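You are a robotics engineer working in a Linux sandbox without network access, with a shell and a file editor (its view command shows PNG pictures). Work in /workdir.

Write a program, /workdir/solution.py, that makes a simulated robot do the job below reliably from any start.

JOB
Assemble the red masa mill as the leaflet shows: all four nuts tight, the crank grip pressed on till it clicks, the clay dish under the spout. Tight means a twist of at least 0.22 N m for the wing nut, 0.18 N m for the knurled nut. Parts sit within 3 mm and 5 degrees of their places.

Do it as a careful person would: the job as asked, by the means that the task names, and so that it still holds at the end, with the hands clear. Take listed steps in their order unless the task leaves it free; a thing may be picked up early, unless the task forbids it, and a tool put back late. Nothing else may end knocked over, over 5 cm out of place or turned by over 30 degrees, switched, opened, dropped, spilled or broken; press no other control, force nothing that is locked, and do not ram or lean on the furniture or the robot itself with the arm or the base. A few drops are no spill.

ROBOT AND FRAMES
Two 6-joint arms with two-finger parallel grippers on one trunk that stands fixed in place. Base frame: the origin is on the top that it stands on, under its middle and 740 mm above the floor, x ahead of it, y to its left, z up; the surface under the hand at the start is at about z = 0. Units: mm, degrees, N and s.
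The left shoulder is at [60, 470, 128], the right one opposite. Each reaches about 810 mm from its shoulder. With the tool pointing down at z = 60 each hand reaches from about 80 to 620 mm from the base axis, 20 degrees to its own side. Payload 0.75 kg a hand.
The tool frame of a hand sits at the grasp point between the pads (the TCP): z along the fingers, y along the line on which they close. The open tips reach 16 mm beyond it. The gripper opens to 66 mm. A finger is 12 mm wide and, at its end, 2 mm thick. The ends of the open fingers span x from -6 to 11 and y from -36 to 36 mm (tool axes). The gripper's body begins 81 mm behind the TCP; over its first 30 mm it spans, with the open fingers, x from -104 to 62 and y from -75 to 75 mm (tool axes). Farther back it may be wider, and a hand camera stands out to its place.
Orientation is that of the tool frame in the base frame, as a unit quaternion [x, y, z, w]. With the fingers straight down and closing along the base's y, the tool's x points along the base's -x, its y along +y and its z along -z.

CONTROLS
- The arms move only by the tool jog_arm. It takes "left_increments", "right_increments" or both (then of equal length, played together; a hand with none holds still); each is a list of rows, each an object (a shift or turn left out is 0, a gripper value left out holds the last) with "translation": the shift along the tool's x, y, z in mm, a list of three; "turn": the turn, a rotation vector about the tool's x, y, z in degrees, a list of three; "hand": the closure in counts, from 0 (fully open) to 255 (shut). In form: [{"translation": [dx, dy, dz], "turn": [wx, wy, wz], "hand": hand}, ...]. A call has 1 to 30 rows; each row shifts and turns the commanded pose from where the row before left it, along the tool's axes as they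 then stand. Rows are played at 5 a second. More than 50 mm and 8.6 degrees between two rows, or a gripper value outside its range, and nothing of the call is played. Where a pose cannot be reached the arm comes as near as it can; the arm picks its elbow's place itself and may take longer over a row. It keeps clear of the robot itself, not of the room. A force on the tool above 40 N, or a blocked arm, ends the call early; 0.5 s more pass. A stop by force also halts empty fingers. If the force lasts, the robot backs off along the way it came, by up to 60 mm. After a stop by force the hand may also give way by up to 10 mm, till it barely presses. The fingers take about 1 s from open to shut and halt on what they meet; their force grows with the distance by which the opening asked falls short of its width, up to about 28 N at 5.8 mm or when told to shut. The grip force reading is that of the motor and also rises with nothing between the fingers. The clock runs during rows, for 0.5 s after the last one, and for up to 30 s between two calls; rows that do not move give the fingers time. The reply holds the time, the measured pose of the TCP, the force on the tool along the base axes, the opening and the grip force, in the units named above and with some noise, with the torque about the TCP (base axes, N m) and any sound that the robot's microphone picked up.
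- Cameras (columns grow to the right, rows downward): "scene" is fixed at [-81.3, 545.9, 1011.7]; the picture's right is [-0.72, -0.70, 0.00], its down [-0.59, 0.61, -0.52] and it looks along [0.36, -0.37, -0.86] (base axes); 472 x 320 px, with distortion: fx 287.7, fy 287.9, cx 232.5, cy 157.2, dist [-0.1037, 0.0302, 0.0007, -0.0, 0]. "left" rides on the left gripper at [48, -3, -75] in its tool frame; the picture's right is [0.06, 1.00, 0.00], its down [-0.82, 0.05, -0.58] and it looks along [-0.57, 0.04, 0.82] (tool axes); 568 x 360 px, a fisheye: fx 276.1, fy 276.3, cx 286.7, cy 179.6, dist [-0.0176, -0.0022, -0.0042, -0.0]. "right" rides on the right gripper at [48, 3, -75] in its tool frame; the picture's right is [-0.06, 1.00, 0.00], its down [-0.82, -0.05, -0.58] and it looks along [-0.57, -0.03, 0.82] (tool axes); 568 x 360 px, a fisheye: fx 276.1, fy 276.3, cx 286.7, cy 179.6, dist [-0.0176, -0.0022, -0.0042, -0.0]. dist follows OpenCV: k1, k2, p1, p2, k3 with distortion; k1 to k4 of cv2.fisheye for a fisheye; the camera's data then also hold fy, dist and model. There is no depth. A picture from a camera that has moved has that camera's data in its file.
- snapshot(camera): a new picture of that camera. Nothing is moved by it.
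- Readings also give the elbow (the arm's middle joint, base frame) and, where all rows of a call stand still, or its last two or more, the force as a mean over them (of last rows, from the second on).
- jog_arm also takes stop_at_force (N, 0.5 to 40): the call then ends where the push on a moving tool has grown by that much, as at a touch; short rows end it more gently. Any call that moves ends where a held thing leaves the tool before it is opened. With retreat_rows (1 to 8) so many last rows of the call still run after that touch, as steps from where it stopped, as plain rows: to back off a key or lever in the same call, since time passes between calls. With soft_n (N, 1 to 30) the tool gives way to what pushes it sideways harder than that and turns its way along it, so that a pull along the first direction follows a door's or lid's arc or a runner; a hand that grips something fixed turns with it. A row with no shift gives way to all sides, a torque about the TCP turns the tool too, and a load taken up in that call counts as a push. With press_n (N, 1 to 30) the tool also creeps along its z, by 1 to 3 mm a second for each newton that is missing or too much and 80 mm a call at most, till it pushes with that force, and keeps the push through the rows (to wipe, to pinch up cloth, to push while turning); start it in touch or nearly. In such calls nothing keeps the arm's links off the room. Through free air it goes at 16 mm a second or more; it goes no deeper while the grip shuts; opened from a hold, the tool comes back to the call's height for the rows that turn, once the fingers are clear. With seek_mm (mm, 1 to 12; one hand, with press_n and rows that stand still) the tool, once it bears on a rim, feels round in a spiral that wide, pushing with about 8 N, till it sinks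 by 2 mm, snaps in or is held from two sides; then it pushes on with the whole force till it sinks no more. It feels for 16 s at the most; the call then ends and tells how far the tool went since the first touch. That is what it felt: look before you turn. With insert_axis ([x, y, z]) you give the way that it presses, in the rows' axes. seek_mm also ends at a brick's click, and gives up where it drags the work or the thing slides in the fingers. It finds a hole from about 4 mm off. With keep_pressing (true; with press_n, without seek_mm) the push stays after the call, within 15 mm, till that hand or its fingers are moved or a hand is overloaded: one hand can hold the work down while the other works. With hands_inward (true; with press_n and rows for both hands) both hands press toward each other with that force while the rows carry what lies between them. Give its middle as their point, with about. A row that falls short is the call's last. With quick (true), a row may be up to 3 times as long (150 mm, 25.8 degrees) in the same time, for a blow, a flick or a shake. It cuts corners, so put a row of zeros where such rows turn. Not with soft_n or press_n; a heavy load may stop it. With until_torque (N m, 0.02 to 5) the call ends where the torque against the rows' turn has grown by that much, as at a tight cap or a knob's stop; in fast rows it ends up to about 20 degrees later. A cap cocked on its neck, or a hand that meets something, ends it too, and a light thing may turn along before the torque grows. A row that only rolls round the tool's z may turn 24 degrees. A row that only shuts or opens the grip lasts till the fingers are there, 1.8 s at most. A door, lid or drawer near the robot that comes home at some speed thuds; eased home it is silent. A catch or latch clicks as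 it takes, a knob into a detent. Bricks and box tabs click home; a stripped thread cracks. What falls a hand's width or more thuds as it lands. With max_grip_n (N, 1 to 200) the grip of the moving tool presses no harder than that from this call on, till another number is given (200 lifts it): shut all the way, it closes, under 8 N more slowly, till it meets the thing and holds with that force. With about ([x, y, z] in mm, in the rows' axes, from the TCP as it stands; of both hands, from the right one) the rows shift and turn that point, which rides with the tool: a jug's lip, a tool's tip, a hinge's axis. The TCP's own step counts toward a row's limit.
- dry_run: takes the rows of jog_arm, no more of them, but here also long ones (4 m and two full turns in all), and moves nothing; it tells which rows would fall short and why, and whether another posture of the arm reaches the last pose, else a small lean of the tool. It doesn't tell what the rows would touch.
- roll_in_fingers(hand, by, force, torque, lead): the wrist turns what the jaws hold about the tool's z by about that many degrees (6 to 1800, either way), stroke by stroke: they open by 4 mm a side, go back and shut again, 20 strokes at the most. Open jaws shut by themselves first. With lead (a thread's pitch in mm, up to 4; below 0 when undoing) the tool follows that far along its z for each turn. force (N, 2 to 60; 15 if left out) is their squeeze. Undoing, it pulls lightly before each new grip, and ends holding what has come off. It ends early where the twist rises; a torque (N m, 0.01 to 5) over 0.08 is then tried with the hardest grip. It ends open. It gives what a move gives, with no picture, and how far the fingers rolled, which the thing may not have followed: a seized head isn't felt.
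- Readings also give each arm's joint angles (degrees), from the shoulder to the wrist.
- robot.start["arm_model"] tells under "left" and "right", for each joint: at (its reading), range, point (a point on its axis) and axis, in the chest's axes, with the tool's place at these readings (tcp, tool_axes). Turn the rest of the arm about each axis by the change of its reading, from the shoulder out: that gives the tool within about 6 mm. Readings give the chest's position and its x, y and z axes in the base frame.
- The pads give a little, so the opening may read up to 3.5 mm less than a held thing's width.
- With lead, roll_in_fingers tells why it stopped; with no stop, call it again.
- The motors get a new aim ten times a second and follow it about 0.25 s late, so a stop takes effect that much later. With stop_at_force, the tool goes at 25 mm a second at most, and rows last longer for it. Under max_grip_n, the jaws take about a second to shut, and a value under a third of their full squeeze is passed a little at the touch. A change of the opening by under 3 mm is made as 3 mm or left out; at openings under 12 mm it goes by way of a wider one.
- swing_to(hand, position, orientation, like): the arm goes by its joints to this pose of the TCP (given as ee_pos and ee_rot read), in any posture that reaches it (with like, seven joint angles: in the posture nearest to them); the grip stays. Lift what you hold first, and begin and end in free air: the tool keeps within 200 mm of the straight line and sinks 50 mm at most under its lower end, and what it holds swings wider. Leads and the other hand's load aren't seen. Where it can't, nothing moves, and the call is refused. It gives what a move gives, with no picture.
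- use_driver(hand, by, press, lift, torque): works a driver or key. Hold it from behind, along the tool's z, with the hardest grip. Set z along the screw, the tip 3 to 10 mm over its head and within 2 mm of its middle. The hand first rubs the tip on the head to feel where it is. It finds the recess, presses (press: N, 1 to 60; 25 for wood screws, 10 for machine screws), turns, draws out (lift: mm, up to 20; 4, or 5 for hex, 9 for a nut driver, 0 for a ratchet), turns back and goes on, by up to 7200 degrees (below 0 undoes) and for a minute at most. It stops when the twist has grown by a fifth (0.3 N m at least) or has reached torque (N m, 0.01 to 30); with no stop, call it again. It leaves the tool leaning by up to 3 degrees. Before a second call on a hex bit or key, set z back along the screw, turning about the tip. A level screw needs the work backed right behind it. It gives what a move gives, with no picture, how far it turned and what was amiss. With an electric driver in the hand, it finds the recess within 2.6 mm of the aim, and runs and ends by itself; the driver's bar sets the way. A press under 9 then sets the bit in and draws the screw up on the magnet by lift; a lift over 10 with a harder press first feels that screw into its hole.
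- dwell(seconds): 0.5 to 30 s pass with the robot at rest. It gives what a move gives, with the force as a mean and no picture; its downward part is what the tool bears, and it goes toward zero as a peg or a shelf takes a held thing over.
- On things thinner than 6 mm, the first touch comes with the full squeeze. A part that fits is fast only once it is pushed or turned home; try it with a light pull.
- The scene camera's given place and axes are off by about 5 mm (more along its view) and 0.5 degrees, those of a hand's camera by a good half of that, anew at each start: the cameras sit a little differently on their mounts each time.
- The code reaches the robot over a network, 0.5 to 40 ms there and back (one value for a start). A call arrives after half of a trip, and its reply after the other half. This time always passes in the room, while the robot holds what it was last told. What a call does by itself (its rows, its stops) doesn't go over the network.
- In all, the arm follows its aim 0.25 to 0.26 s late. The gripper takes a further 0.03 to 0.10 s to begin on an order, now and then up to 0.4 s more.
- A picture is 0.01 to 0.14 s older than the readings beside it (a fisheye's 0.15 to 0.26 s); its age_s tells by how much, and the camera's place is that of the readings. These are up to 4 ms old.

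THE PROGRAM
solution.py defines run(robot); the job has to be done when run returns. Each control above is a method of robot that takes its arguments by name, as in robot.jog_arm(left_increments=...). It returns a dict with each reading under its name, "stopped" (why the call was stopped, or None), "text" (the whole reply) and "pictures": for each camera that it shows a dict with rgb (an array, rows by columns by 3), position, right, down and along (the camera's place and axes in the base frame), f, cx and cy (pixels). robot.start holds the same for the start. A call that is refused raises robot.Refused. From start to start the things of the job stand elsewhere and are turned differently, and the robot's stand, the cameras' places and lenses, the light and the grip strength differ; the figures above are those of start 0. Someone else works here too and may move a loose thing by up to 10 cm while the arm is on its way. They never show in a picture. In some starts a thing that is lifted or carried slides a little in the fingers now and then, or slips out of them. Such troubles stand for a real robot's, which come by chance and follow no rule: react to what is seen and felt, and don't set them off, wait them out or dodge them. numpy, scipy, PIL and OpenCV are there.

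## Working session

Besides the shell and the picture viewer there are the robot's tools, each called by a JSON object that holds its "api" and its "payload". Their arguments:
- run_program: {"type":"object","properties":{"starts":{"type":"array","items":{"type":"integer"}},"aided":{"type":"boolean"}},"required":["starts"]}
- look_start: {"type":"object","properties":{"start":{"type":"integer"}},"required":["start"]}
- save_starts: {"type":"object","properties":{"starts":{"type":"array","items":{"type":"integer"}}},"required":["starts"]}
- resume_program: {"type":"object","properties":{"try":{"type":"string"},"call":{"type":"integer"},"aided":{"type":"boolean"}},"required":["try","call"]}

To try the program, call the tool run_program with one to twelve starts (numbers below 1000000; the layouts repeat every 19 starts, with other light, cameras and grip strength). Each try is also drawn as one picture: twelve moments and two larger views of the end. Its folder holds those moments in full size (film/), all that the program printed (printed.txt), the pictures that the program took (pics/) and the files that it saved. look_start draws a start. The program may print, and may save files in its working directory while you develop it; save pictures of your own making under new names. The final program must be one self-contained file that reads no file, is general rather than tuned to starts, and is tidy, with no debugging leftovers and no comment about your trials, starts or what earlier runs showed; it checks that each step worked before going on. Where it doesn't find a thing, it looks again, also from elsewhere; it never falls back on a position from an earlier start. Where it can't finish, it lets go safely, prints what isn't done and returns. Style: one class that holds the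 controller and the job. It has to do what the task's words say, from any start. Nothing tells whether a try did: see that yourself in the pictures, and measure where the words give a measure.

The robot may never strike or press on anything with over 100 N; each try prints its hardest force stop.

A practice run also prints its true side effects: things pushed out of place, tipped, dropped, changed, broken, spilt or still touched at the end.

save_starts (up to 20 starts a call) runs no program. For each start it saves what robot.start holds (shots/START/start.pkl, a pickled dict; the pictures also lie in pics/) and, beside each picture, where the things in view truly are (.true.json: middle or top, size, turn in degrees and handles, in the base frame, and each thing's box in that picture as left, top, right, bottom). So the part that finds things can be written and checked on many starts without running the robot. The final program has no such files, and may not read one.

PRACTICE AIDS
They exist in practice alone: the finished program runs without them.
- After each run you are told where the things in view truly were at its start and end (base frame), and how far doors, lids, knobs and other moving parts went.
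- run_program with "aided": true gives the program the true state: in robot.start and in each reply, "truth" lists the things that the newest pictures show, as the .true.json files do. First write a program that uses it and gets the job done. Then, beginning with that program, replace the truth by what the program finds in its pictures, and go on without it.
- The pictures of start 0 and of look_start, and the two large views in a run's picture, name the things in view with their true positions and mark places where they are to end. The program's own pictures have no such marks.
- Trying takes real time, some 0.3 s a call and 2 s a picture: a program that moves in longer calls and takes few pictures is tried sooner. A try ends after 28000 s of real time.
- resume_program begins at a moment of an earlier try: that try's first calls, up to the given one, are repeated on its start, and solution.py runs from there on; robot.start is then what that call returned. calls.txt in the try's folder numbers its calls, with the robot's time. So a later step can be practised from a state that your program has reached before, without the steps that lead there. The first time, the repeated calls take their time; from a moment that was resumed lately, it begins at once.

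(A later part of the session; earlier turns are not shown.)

```bash
cd /workdir; ls; wc -l src/*.py tools/*.py
```

```text
old
pics
runs
shots
solution.py
src
start0
tools
v
   115 src/a_math.py
   111 src/b_shape.py
   224 src/c_view.py
   177 src/d_arm.py
   204 src/e_parts.py
    84 src/f_plan.py
   810 src/g_job.py
    39 tools/an6.py
    61 tools/an6b.py
     5 tools/an6c.py
    13 tools/an6d.py
    14 tools/an6e.py
    10 tools/an7.py
    75 tools/base.py
    19 tools/cal6.py
    60 tools/cal6b.py
    13 tools/crop.py
    29 tools/dev.py
    96 tools/devjob.py
    83 tools/eng.py
    61 tools/exp.py
     8 tools/f1.py
    41 tools/f2.py
    30 tools/f3.py
    22 tools/f4.py
    26 tools/f5.py
    10 tools/f5sum.py
    12 tools/f6.py
    28 tools/fake.py
     6 tools/fit2.py
    49 tools/fit_finger.py
    31 tools/fit_mill.py
   102 tools/fit_parts.py
    36 tools/geo.py
    28 tools/init_mill.py
    23 tools/j1.py
    14 tools/j2.py
    13 tools/mont.py
     6 tools/mv.py
    14 tools/p1.py
    12 tools/p1sum.py
    22 tools/p2.py
    30 tools/sag.py
     6 tools/up.py
    10 tools/w1.py
    16 tools/w2.py
  2898 total
```

```bash
cd /workdir; cat src/a_math.py src/b_shape.py
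```

```text
import collections
import dataclasses
import functools
import itertools

import cv2
import numpy as np
from scipy.spatial import ConvexHull, cKDTree
from scipy.spatial.transform import Rotation

# ----------------------------------------------------------------------------------------------
# Poses: 4 x 4 matrices in millimetres. A twist is a shift (mm) and a rotation vector (rad).
# ----------------------------------------------------------------------------------------------

UP = np.array([0.0, 0.0, 1.0])
DEG = np.pi / 180


def rotation(vector):
    return cv2.Rodrigues(np.asarray(vector, float))[0]


def rotation_vector(matrix):
    return Rotation.from_matrix(matrix[:3, :3]).as_rotvec()


def pose(position=(0, 0, 0), axes=None):
    out = np.eye(4)
    out[:3, 3] = position
    if axes is not None:
        out[:3, :3] = axes
    return out


def upright(x, y, z=0.0, yaw=0.0):
    return pose((x, y, z), rotation(UP * yaw * DEG))


def inverse(p):
    return pose(-p[:3, :3].T @ p[:3, 3], p[:3, :3].T)


def carry(p, points):
    return np.asarray(points, float) @ p[:3, :3].T + p[:3, 3]


def shifted(p, shift):
    return pose(p[:3, 3] + shift, p[:3, :3])


def raised(p, height):
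    return shifted(p, UP * height)


def spun(p, angle):
    """The pose turned about its own z axis."""
    return p @ upright(0, 0, 0, angle)


def from_twist(twist):
    return pose(twist[:3], rotation(twist[3:]))


def to_twist(p):
    return np.r_[p[:3, 3], rotation_vector(p)]


def adjoint(p):
    """Takes a twist from the frame p to its parent."""
    out = np.zeros((6, 6))
    out[:3, :3] = out[3:, 3:] = p[:3, :3]
    out[:3, 3:] = np.cross(p[:3, 3], p[:3, :3].T).T
    return out


def spread(*sigmas):
    """Covariance of a twist from three spreads in mm and three in degrees."""
    return np.diag(np.r_[sigmas[:3], np.multiply(sigmas[3:], DEG)] ** 2)


def unit(vectors):
    vectors = np.asarray(vectors, float)
    return vectors / (np.linalg.norm(vectors, axis=-1, keepdims=True) + 1e-12)


def wrap(angle, period=360.0):
    return (angle + period / 2) % period - period / 2


def yaw_of(p):
    return np.degrees(np.arctan2(p[1, 0] - p[0, 1], p[0, 0] + p[1, 1]))


def tilt_of(p):
    return np.degrees(np.arccos(np.clip(p[2, 2], -1, 1)))


def heading(vector):
    return np.degrees(np.arctan2(vector[1], vector[0]))


def direction(angle):
    return np.array([np.cos(angle * DEG), np.sin(angle * DEG), 0.0])


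def tool_axes(azimuth, lean):
    """Axes of a tool that leans from straight down so that its tips point towards the azimuth."""
    return rotation(UP * azimuth * DEG) @ rotation((0, -lean * DEG, 0)) @ np.diag([-1.0, 1.0, -1.0])


def between(a, b, share):
    turn = rotation_vector(inverse(a) @ b)
    return pose(a[:3, 3] + share * (b[:3, 3] - a[:3, 3]), a[:3, :3] @ rotation(share * turn))


# ----------------------------------------------------------------------------------------------
# Shapes: what a part looks like from a given eye, and what it hides.
# ----------------------------------------------------------------------------------------------

class Shape:
    """Turned surfaces about upright axes and convex solids, with the edges that show in a picture."""

    def __init__(self):
        self.cones, self.solids, self.rings, self.lines, self.flanks = [], [], [], [], []

    def turned(self, profile, at=(0, 0), rings=None, flanks=None):
        """A surface turned from (radius, height) corners; rings and flanks pick those that show."""
        for i, (a, b) in enumerate(zip(profile, profile[1:])):
            self.cones.append((*at, *a, *b))
            if a[1] != b[1] and (flanks is None or i in flanks):
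                self.flanks.append((*at, *a, *b))
        self.rings += [(*at, *c) for i, c in enumerate(profile) if c[0] > 0 and (rings is None or i in rings)]
        return self

    def solid(self, corners):
        hull = ConvexHull(corners)
        self.solids.append((np.unique(hull.equations.round(5), axis=0), hull.points[hull.simplices]))
        return self

    def box(self, low, high, frame=None, edges='xyz'):
        frame = np.eye(4) if frame is None else frame
        self.solid(carry(frame, list(itertools.product(*zip(low, high)))))
        for axis in ('xyz'.index(name) for name in edges):
            for corner in itertools.product(*zip(low, high)):
                if corner[axis] == low[axis]:
                    end = np.array(corner, float)
                    end[axis] = high[axis]
                    self.lines.append(carry(frame, [corner, end]))
        return self

    def path(self, *corners):
        self.lines += [np.array(pair, float) for pair in zip(corners, corners[1:])]
        return self

    def square(self, side, z):
        h = side / 2
        return self.path((h, h, z), (-h, h, z), (-h, -h, z), (h, -h, z), (h, h, z))

    def outline(self, eye, step):
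        """Points on the edges as seen from the eye, about a step apart, and their tangents."""
        points, tangents, lines = [], [], list(self.lines)
        for x, y, r, z in self.rings:
            count = max(12, int(2 * np.pi * r / step))
            a = np.arange(count) * 2 * np.pi / count
            points.append(np.c_[x + r * np.cos(a), y + r * np.sin(a), np.full(count, z)])
            tangents.append(np.c_[-np.sin(a), np.cos(a), np.zeros(count)])
        for x, y, r0, z0, r1, z1 in self.flanks:
            away = np.hypot(eye[0] - x, eye[1] - y)
            at_eye = r0 + (r1 - r0) * (eye[2] - z0) / (z1 - z0)
            if away > abs(at_eye):
                for side in (1, -1):
                    a = np.arctan2(eye[1] - y, eye[0] - x) + side * np.arccos(at_eye / away)
                    lines.append(np.array([(x + r * np.cos(a), y + r * np.sin(a), z) for r, z in ((r0, z0), (r1, z1))]))
        for a, b in lines:
            count = max(1, int(np.linalg.norm(b - a) / step))
            points.append(a + np.outer((np.arange(count) + 0.5) / count, b - a))
            tangents.append(np.tile(unit(b - a), (count, 1)))
        return np.vstack(points), np.vstack(tangents)

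    def depth(self, origins, ways, near=0.0):
        """How far each ray goes before it meets the shape (infinite where it passes by)."""
        origins, ways = np.broadcast_arrays(np.asarray(origins, np.float32), np.asarray(ways, np.float32))
        best = np.full(len(ways), np.inf, np.float32)
        with np.errstate(all='ignore'):
            for x, y, r0, z0, r1, z1 in self.cones:
                ox, oy, oz = origins[:, 0] - x, origins[:, 1] - y, origins[:, 2]
                dx, dy, dz = ways.T
                if z0 == z1:
                    t = (z0 - oz) / dz
                    r = np.hypot(ox + t * dx, oy + t * dy)
                    best = np.where((t > near) & (t < best) & (r >= min(r0, r1)) & (r <= max(r0, r1)), t, best)
                    continue
                slope = (r1 - r0) / (z1 - z0)
                r = r0 + slope * (oz - z0)
                a = dx * dx + dy * dy - (slope * dz) ** 2
                b = ox * dx + oy * dy - r * slope * dz
                root = np.sqrt(b * b - a * (ox * ox + oy * oy - r * r))
                for t in ((-b - root) / a, (-b + root) / a):
                    z = oz + t * dz
                    best = np.where((t > near) & (t < best) & (z >= min(z0, z1)) & (z <= max(z0, z1)), t, best)
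            for planes, _ in self.solids:
                facing = ways @ planes[:, :3].T + 1e-9
                t = -(origins @ planes[:, :3].T + planes[:, 3]) / facing
                enter, leave = np.where(facing < 0, t, near).max(1), np.where(facing > 0, t, np.inf).min(1)
                t = np.maximum(enter, near)
                best = np.where((leave > t) & (t < best), t, best)
        return best

    def hides(self, points, eye, near=1.0):
        ways = eye - points
        return self.depth(points, unit(ways), near) < np.linalg.norm(ways, axis=1)

    def cloud(self, step):
        """Points all over the surface, about a step apart."""
        patches = []
        for x, y, r0, z0, r1, z1 in self.cones:
            a, share = np.meshgrid(np.linspace(0, 2 * np.pi, int(12 * max(r0, r1) / step) + 6),
                                   np.linspace(0, 1, int(2 * np.hypot(r1 - r0, z1 - z0) / step) + 2))
            r = r0 + share * (r1 - r0)
            patches.append(np.dstack([x + r * np.cos(a), y + r * np.sin(a), z0 + share * (z1 - z0)]))
        for a, b, c in (triangle for _, triangles in self.solids for triangle in triangles):
            u, v = np.meshgrid(*(np.linspace(0, 1, int(2 * np.linalg.norm(side) / step) + 2) for side in (b - a, c - a)))
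            patches.append((a + u[..., None] * (b - a) + v[..., None] * (c - a))[u + v <= 1])
        corners = [triangles.reshape(-1, 3) for _, triangles in self.solids]
        points = np.vstack(corners + [patch.reshape(-1, 3) for patch in patches])
        return points[np.unique(np.floor(points / step).astype(int) @ (1 << 24, 1 << 12, 1), return_index=True)[1]]
```

```bash
cd /workdir; cat src/c_view.py src/d_arm.py
```

```text
# ----------------------------------------------------------------------------------------------
# Pictures: fitting a shape's edges to those in a hand camera's picture.
# ----------------------------------------------------------------------------------------------

class Fit:
    """A pose in the camera's frame, what the edges tell about a twist of it, and how well they match."""

    def __init__(self, place, information, pull, support, points):
        self.place, self.information, self.pull, self.support, self.points = place, information, pull, support, points

    def evidence(self, expected):
        """Information and pull on a twist of the expected pose, allowing for edges that are slightly off."""
        middle, size = self.points.mean(0), np.sqrt(self.points.var(0).sum())
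        sight = (inverse(self.place)[:3, 3] - middle) * 0.2 / size
        floor = spread(0.15, 0.15, 0.15, *[0.15 / size / DEG] * 3)
        floor[:3, :3] += np.outer(sight, sight)
        about = adjoint(pose(middle))
        soften = np.linalg.inv(np.eye(6) + self.information @ about @ floor @ about.T)
        return soften @ self.information, soften @ (self.information @ to_twist(inverse(expected) @ self.place) + self.pull)


def camera_pose(picture):
    axes = np.array([picture['right'], picture['down'], picture['along']]).T
    return pose(picture['position'], Rotation.from_matrix(axes).as_matrix())


class View:
    """One fisheye picture with its edges, and the arm and joints that it was taken with."""

    def __init__(self, picture, arm, joints):
        self.arm, self.joints = arm, joints
        self.focus = np.array([picture['f'], picture['fy']])
        self.centre = np.array([picture['cx'], picture['cy']])
        self.lens = np.array(picture['dist'], float)
        self.image = cv2.GaussianBlur(np.asarray(picture['rgb'], np.float32), (0, 0), 0.7)
        level = cv2.GaussianBlur(self.image.mean(2), (0, 0), 2)[..., None] + 20
        self.slope_x = cv2.Scharr(self.image, -1, 1, 0) / 32 / level
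        self.slope_y = cv2.Scharr(self.image, -1, 0, 1) / 32 / level
        self.open = np.zeros(self.image.shape[:2], np.uint8)
        cv2.circle(self.open, tuple(int(c) for c in self.centre), 288, 1, -1)
        self.open[:2] = self.open[-2:] = self.open[:, :2] = self.open[:, -2:] = 0
        self.blurred = {}

    def eye(self):
        """The camera's pose in the base frame."""
        return self.arm.tool(self.joints) @ self.arm.mount

    def project(self, points):
        off = np.hypot(points[..., 0], points[..., 1]) + 1e-9
        t = np.arctan2(off, points[..., 2])
        bent = t * (1 + t * t * np.polyval(self.lens[::-1], np.minimum(t * t, 1.7)))
        return self.centre + self.focus * points[..., :2] * (bent / off)[..., None]

    def rays(self, pixels):
        flat = (np.atleast_2d(pixels) - self.centre) / self.focus
        t = bent = np.linalg.norm(flat, axis=1) + 1e-9
        for _ in range(5):
            t = bent / (1 + t * t * np.polyval(self.lens[::-1], t * t))
        return np.c_[flat * (np.sin(t) / bent)[:, None], np.cos(t)]

    def spot(self, pixel, height):
        """The point at this height that a pixel shows."""
        eye = self.eye()
        ray = eye[:3, :3] @ self.rays(pixel)[0]
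        return eye[:3, 3] + ray * (height - eye[2, 3]) / min(ray[2], -0.05)

    @staticmethod
    def at(image, pixels, mode=cv2.INTER_LINEAR):
        grid = np.asarray(pixels, np.float32)
        if grid.ndim == 3:
            return cv2.remap(image, grid, None, mode)
        if not len(grid):
            return np.zeros((0,) + image.shape[2:], image.dtype)
        return cv2.remap(image, grid[:, None], None, mode)[:, 0]

    def shows(self, points):
        return (self.at(self.open, self.project(points), cv2.INTER_NEAREST) > 0) & (points[..., 2] > 0)

    def cover(self, points):
        """Leaves out what lies behind a polygon of points in the camera's frame."""
        polygon = np.round(self.project(points)).astype(np.int32)
        cv2.fillPoly(self.open, [polygon], 0)
        cv2.polylines(self.open, [polygon], True, 0, 4)

    def blot(self, points):
        """Leaves out what lies behind a dense cloud of points in the camera's frame."""
        columns, rows = np.round(self.project(points[self.shows(points)])).astype(int).T
        dots = np.zeros_like(self.open)
        dots[rows, columns] = 1
        self.open &= 1 - cv2.erode(cv2.dilate(dots, np.ones((9, 9))), np.ones((7, 7)))

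    def directions(self, blur):
        """Edge strength with its doubled angle as two channels, so that clutter averages out."""
        if blur not in self.blurred:
            xx, yy, xy = ((a * b).sum(2) for a, b in ((self.slope_x, self.slope_x), (self.slope_y, self.slope_y),
                                                      (self.slope_x, self.slope_y)))
            field = np.dstack([xx - yy, 2 * xy]) * (self.open / (xx + yy + 0.05 ** 2))[..., None]
            self.blurred[blur] = cv2.GaussianBlur(field.astype(np.float32), (0, 0), blur)
        return self.blurred[blur]

    def visible(self, shape, place, others=()):
        """The points and tangents of a shape's edges that this picture would show."""
        eye = inverse(place)[:3, 3]
        points, tangents = shape.outline(eye, np.clip(np.linalg.norm(eye) / 110, 0.7, 4.0))
        seen = self.shows(carry(place, points))
        seen[seen] = ~shape.hides(points[seen], eye)
        for other, its_place in others:
            into = inverse(its_place)
            seen[seen] = ~other.hides(carry(into @ place, points[seen]), into[:3, 3])
        return points[seen], tangents[seen]

    def normals(self, points, tangents):
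        pixels = self.project(points)
        along = unit(self.project(points + 0.1 * tangents) - pixels)
        return pixels, np.stack([-along[..., 1], along[..., 0]], -1)

    def match(self, points, tangents, reach):
        """For each edge point: pixels to the picture's edge, a weight, and how a twist moves it."""
        pixels, normal = self.normals(points, tangents)
        steps = np.arange(-reach, reach + 0.01, 0.5)
        grid = pixels[:, None] + steps[None, :, None] * normal[:, None]
        x, y = (self.at(slope, grid, cv2.INTER_CUBIC) for slope in (self.slope_x, self.slope_y))
        across = np.linalg.norm(x * normal[:, None, :1] + y * normal[:, None, 1:], axis=2)
        along = np.linalg.norm(x * normal[:, None, 1:] - y * normal[:, None, :1], axis=2)
        strength = np.maximum(across - along, 0) * self.at(self.open, grid, cv2.INTER_NEAREST)
        strength = (strength ** 2 / (strength ** 2 + 0.04 ** 2))[:, 1:-1]
        strength *= (across[:, 1:-1] >= across[:, :-2]) & (across[:, 1:-1] > across[:, 2:])
        best, each = (strength * np.exp(-2 * (steps[1:-1] / reach) ** 2)).argmax(1), np.arange(len(points))
        before, top, after = (across[each, best + i] for i in range(3))
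        weight = strength[each, best]
        gap = (steps[best + 1] + 0.25 * (before - after) / np.minimum(before - 2 * top + after, -1e-9)) * (weight > 0)
        moves = ((self.project(points[:, None] + 0.05 * np.eye(3)) - pixels[:, None]) * normal[:, None]).sum(2) / 0.05
        return gap, weight, np.c_[moves, np.cross(points, moves)]

    def refine(self, points, tangents, place, expected, doubt, reaches):
        """Draws the edges onto the picture's, held back by the expected place and the doubt about it.

        The shape may be a little wider or taller than its model, so its size in the picture counts for less."""
        hold = np.linalg.inv(doubt)
        for reach in reaches:
            gap, weight, moves = self.match(carry(place, points), tangents @ place[:3, :3].T, reach)
            moves = moves @ adjoint(place)
            trust = weight / (1 + (4 * gap / reach) ** 2) ** 2
            information, pull = moves.T @ (moves * trust[:, None]), moves.T @ (trust * gap)
            step = np.linalg.solve(information + hold, pull - hold @ to_twist(inverse(expected) @ place))
            place = place @ from_twist(step)
        gap = gap - moves @ step
        outward = np.clip((points - points.mean(0)) / (points.std(0) + 0.5), -1.5, 1.5) * moves[:, :3]
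        moves = np.c_[moves, outward[:, :2].sum(1), outward[:, 2]]
        trust = trust / (1 + len(points) / 200)
        information, pull = moves.T @ (moves * trust[:, None]), moves.T @ (trust * gap)
        swelling = information[:6, 6:] @ np.linalg.inv(information[6:, 6:] + np.diag((0.15 + points.std(0)[1:] / 200) ** -2))
        return Fit(place, information[:6, :6] - swelling @ information[6:, :6], pull[:6] - swelling @ pull[6:],
                   np.mean(weight * np.exp(-0.5 * (gap / 0.7) ** 2)), points)

    def guesses(self, points, tangents, expected, doubt, keep):
        """The likeliest of many places drawn within the doubt, and how many pixels they may be off."""
        thin = slice(None, None, max(1, len(points) // 150))
        points, tangents, root = points[thin], tangents[thin], np.linalg.cholesky(doubt)
        pixels, normal = self.normals(carry(expected, points), tangents @ expected[:3, :3].T)
        moves = np.array([self.project(carry(expected @ from_twist(0.01 * twist), points)) - pixels for twist in root.T]) / 0.01
        scatter = np.sqrt((moves ** 2).sum((0, 2)).mean())
        if scatter < 1.5:
            return [], 4
        draws = np.random.default_rng(0).normal(0, 1.3, (int(np.clip(40 * scatter ** 2, 300, 8000)), 6))
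        blur = 1.0 if scatter < 8 else 2.0
        field = self.at(self.directions(blur), pixels + np.tensordot(draws, moves, 1))
        doubled = np.c_[normal[:, 0] ** 2 - normal[:, 1] ** 2, 2 * normal[:, 0] * normal[:, 1]]
        score = (field * doubled).sum(2).mean(1) - 0.002 * (draws ** 2).sum(1)
        return [expected @ from_twist(root @ draws[i]) for i in np.argsort(-score)[:keep]], 4 + 2 * blur

    def fit(self, shape, expected, doubt, others=(), keep=4):
        """Finds a shape near its expected place in the camera's frame; None if too little of it shows."""
        points, tangents = self.visible(shape, expected, others)
        if len(points) < 12:
            return None
        doubt = doubt + spread(0.2, 0.2, 0.2, 0.1, 0.1, 0.1)
        starts, reach = self.guesses(points, tangents, expected, doubt, keep)
        best = max((self.refine(points, tangents, start, expected, doubt, (reach, reach, 4, 4, 3))
                    for start in [expected] + starts), key=lambda fit: fit.support)
        points, tangents = self.visible(shape, best.place, others)
        return self.refine(points, tangents, best.place, expected, doubt, (3, 3, 2.5)) if len(points) >= 12 else None


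class Belief:
    """A Kalman filter over attributes of the arms and things: poses, or the six offsets of an arm."""

    def __init__(self, unknowns):
        self.slots = {unknown: slice(6 * i, 6 * i + 6) for i, unknown in enumerate(unknowns)}
        self.covariance = np.zeros((6 * len(unknowns),) * 2)

    def reset(self, unknown, doubt):
        slot = self.slots[unknown]
        self.covariance[slot] = self.covariance[:, slot] = 0
        self.covariance[slot, slot] = doubt

    def loosen(self, unknown, doubt):
        self.covariance[self.slots[unknown], self.slots[unknown]] += doubt

    def dependence(self, terms):
        matrix = np.zeros((6, len(self.covariance)))
        for unknown, block in terms:
            matrix[:, self.slots[unknown]] += block
        return matrix

    def doubt(self, dependence):
        return dependence @ self.covariance @ dependence.T

    def surprise(self, dependence, information, pull):
        """By how many standard deviations this evidence would move what it is about."""
        doubt = self.doubt(dependence)
        weights = np.linalg.solve(np.eye(6) + information @ doubt, pull)
        return np.sqrt(max(weights @ doubt @ weights, 0))

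    def update(self, dependence, information, pull):
        gain = self.covariance @ dependence.T @ np.linalg.inv(np.eye(6) + information @ self.doubt(dependence))
        steps, covariance = gain @ pull, self.covariance - gain @ information @ dependence @ self.covariance
        self.covariance = (covariance + covariance.T) / 2
        for (owner, name), slot in self.slots.items():
            if steps[slot].any():
                value = getattr(owner, name)
                setattr(owner, name, value + steps[slot] if value.ndim == 1 else value @ from_twist(steps[slot]))


# ----------------------------------------------------------------------------------------------
# One arm: its joints, its errors, its hand and the room that it takes.
# ----------------------------------------------------------------------------------------------

JOINTS = [0, 1, 3, 4, 5, 6]
SAG = np.array([0, 2.8, 1.3, 3.0, 1.8, 0])                     # degrees by which a joint sags for each metre of lever
PLAY = np.array([0.12, 0.32, 0.42, 0.08, 0.2, 0.13])           # degrees by which friction holds an unloaded joint back
STIFFNESS = np.array([43, 265, 227, 10.4, 37, 10.4]) * DEG     # N m for each degree that a joint lags
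OPEN = 66.0
PINCH = pose((4.3, 0, 12))                                     # where the fingertips hold, in the tool frame


def angle_about(axis, a, b):
    return np.degrees(np.arctan2(axis @ np.cross(a, b), a @ b - (a @ axis) * (b @ axis)))


def finger_edges(width):
    """The edges of the two fingers that stand out in the hand's own picture."""
    shape = Shape()
    for side in (1, -1):
        inner, outer = (np.array(corners) * (1, side, 1) + (0, side * width / 2, 0) for corners in (
            [(8.3, 0, 16), (-0.7, -0.1, 16), (-23.2, 6.25, -45.8)], [(9.4, 2.5, 14.9), (17.5, 20.3, -25.8)]))
        shape.path(*inner).path(*outer)
    return shape


def finger_covers(width):
    """For each finger, a polygon that hides what the finger hides from the hand's own camera."""
    corners = np.array([(9.2, 0, 16), (-0.7, 0, 16), (-27, 7.3, -56), (10, 5, -80), (25, 90, -85), (31, 90, -42),
                        (22, 27, -34), (17.5, 20.3, -25.8), (9.2, 2, 16), (9.2, 0, 16)])
    polygon = np.vstack([np.linspace(a, b, 6) for a, b in zip(corners, corners[1:])])
    return [polygon * (1, side, 1) + (0, side * width / 2, 0) for side in (1, -1)]


def loft(*sections):
    """Corners of rectangles (z, least x, most x, least y, most y)."""
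    return np.array([(x, y, z) for z, *span in sections for x in span[:2] for y in span[2:]], float)


FINGER = loft((16, -0.7, 9.3, 0, 2), (-26, -16, 21, 4.2, 19), (-50, -25, 28, 6.5, 27), (-81, -20, 20, 9, 27))
PALM = [loft((-81, -18, 20, -75, 75), (-104, -22, 22, -75, 75)),
        loft((-104, -28, 26, -34, 34), (-235, -32, 32, -34, 34)),
        loft((-78, 36, 60, -12, 12), (-104, 20, 62, -14, 14)),
        loft((-96, -105, -103, -23, 23), (-120, -113, -25, -23, 23), (-145, -70, -25, -23, 23))]


@functools.lru_cache(maxsize=None)
def hand_shape(width):
    shape = Shape()
    for corners in [FINGER * (1, side, 1) + (0, side * width / 2, 0) for side in (1, -1)] + PALM:
        shape.solid(corners)
    return shape


@functools.lru_cache(maxsize=None)
def hand_cloud(width, step):
    points = hand_shape(width).cloud(step)
    return np.vstack([points[points[:, 2] > -83], hand_shape(width).cloud(2 * step)])


class Arm:
    """Kinematics from the robot's arm model, with the joint and camera errors found so far."""

    def __init__(self, side, start):
        model, chest = start['arm_model'][side], np.round(start['chest position'])
        self.side = side
        self.zero = np.array(model['at'])[JOINTS]
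        self.limits = np.array(model['range'])[JOINTS]
        self.limits[[0, 2], 1] = 76, 150    # beyond these the robot refuses, to keep the arm off its own body
        self.points = np.array(model['point'])[JOINTS] + chest
        self.axes = unit(np.array(model['axis'])[JOINTS])
        along = self.axes[5] * np.sign(self.axes[5] @ model['tool_axes'][2])
        across = unit(np.cross(along, model['tool_axes'][0]))
        self.rest = pose(model['tcp'] + chest, np.transpose([np.cross(across, along), across, along]))
        self.shoulder = self.points[1]
        self.offsets, self.bias = np.zeros(6), np.eye(4)
        self.read(start)
        self.aim, self.sag, self.load = self.joints, np.zeros(6), None
        self.given_mount = inverse(self.rest) @ camera_pose(start['pictures'][side])
        self.mount = self.given_mount

    def read(self, reply):
        side = self.side
        self.reading = pose(reply[side + '_ee_pos'], Rotation.from_quat(reply[side + '_ee_rot']).as_matrix())
        self.joints = self.matched(np.array(reply[side + '_joint angles'])[JOINTS], 0.06, self.reading, 0.06)
        self.width = reply[side + '_width']

    def matched(self, joints, joint_error, reading, turn_error):
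        """The joints that agree best with both their own rough readings and that of the tool."""
        tool = self.forward(joints)
        moves = adjoint(inverse(tool)) @ self.twists(joints)
        weight = np.linalg.inv(spread(0.1, 0.1, 0.1, turn_error, turn_error, turn_error))
        return joints + np.linalg.solve(moves.T @ weight @ moves + np.eye(6) / joint_error ** 2,
                                        moves.T @ weight @ to_twist(inverse(tool) @ reading))

    def chain(self, joints):
        frames = [np.eye(4)]
        for point, axis, angle in zip(self.points, self.axes, (joints - self.zero) * DEG):
            turn = rotation(axis * angle)
            frames.append(frames[-1] @ pose(point - turn @ point, turn))
        return frames

    def forward(self, joints):
        return self.chain(joints)[-1] @ self.rest

    def twists(self, joints):
        """Columns: the twist of the tool in the base frame for a degree of each joint."""
        columns = []
        for frame, point, axis in zip(self.chain(joints), self.points, self.axes):
            axis = frame[:3, :3] @ axis
            columns.append(np.r_[np.cross(carry(frame, point), axis), axis] * DEG)
        return np.transpose(columns)

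    def solve(self, target):
        """The joints for a tool pose, with the elbow up; None where the wrist is out of reach."""
        axes, upper, fore = self.axes, self.points[2] - self.shoulder, self.points[4] - self.points[2]
        wrist = carry(target @ inverse(self.rest), self.points[4]) - self.shoulder
        bend = (wrist @ wrist - upper @ upper - fore @ fore) / (2 * np.linalg.norm(upper) * np.linalg.norm(fore))
        if abs(bend) >= 1:
            return None
        turns = np.zeros(6)
        turns[2] = np.degrees(np.arccos(bend)) - angle_about(axes[2], upper, fore)
        turns[0] = angle_about(axes[0], upper + fore, wrist)
        waist, elbow = rotation(axes[0] * turns[0] * DEG), rotation(axes[2] * turns[2] * DEG)
        turns[1] = angle_about(axes[1], upper + elbow @ fore, waist.T @ wrist)
        hand = (waist @ rotation(axes[1] * turns[1] * DEG) @ elbow).T @ target[:3, :3]
        pitch = np.degrees(np.arccos(np.clip(unit(fore) @ hand[:, 2], -1, 1)))
        turns[4] = pitch - angle_about(axes[4], fore, self.rest[:3, 2])
        pitched = rotation(axes[4] * turns[4] * DEG) @ self.rest[:3, :3]
        turns[3] = angle_about(axes[3], pitched[:, 2], hand[:, 2])
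        turns[5] = angle_about(axes[5], self.rest[:3, 0], self.rest[:3, :3] @ pitched.T
                               @ rotation(-axes[3] * turns[3] * DEG) @ hand[:, 0])
        return wrap(self.zero + turns)

    def tool(self, joints=None):
        """Where the tool truly is at these joint readings."""
        return self.forward((self.joints if joints is None else joints) + self.offsets) @ self.bias

    def joints_for(self, tool, margin=2.0):
        """The joint readings at which the tool is truly at this pose; None unless well within reach."""
        joints = self.solve(tool @ inverse(self.bias))
        if joints is None:
            return None
        joints = joints - self.offsets
        inside = (joints > self.limits[:, 0] + margin) & (joints < self.limits[:, 1] - margin)
        return joints if inside.all() and joints[2] > 18 + margin and joints[4] > 10 + margin else None

    def levers(self, joints, points):
        """Rows: how far a degree of each joint moves a point."""
        twists = self.twists(joints).T
        return twists[:, :3] + np.cross(twists[:, 3:], points)

    def lags(self, joints):
        """By how many degrees each joint sags, and by how many friction holds it back."""
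        tool = self.forward(joints)
        wrist = carry(tool @ inverse(self.rest), self.points[4])
        levers = self.levers(joints, [wrist] * 3 + [tool[:3, 3]] * 3)[:, 2] / DEG / 1000
        return SAG * levers + self.sag, PLAY + (0, 1.6, 0, 0, 0, 0) * abs(levers)

    def lead_for(self, force, point):
        """By how much the aims have to lead the joints to push with a force at a point."""
        return self.levers(self.joints, point) @ force / DEG / 1000 / STIFFNESS

    def links(self, joints):
        """Points along the middle of the forearm and the upper arm."""
        frames = self.chain(joints + self.offsets)
        elbow, wrist = carry(frames[2], self.points[2]), carry(frames[4], self.points[4])
        return np.vstack([np.linspace(wrist, elbow, 16), np.linspace(elbow, self.shoulder, 16)])

    def cloud(self, joints):
        """Points on and around the whole arm."""
        ball = unit(list(itertools.product((-1, 0, 1), repeat=3)))
        links = np.vstack([self.links(joints), np.linspace(self.shoulder, self.shoulder * (1, 1, 0), 6)])
        hand = carry(self.tool(joints), hand_cloud(round(self.width), 10))
        return np.vstack([(hand[:, None] + 14 * ball[::2]).reshape(-1, 3), (links[:, None] + 50 * ball).reshape(-1, 3)])
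```

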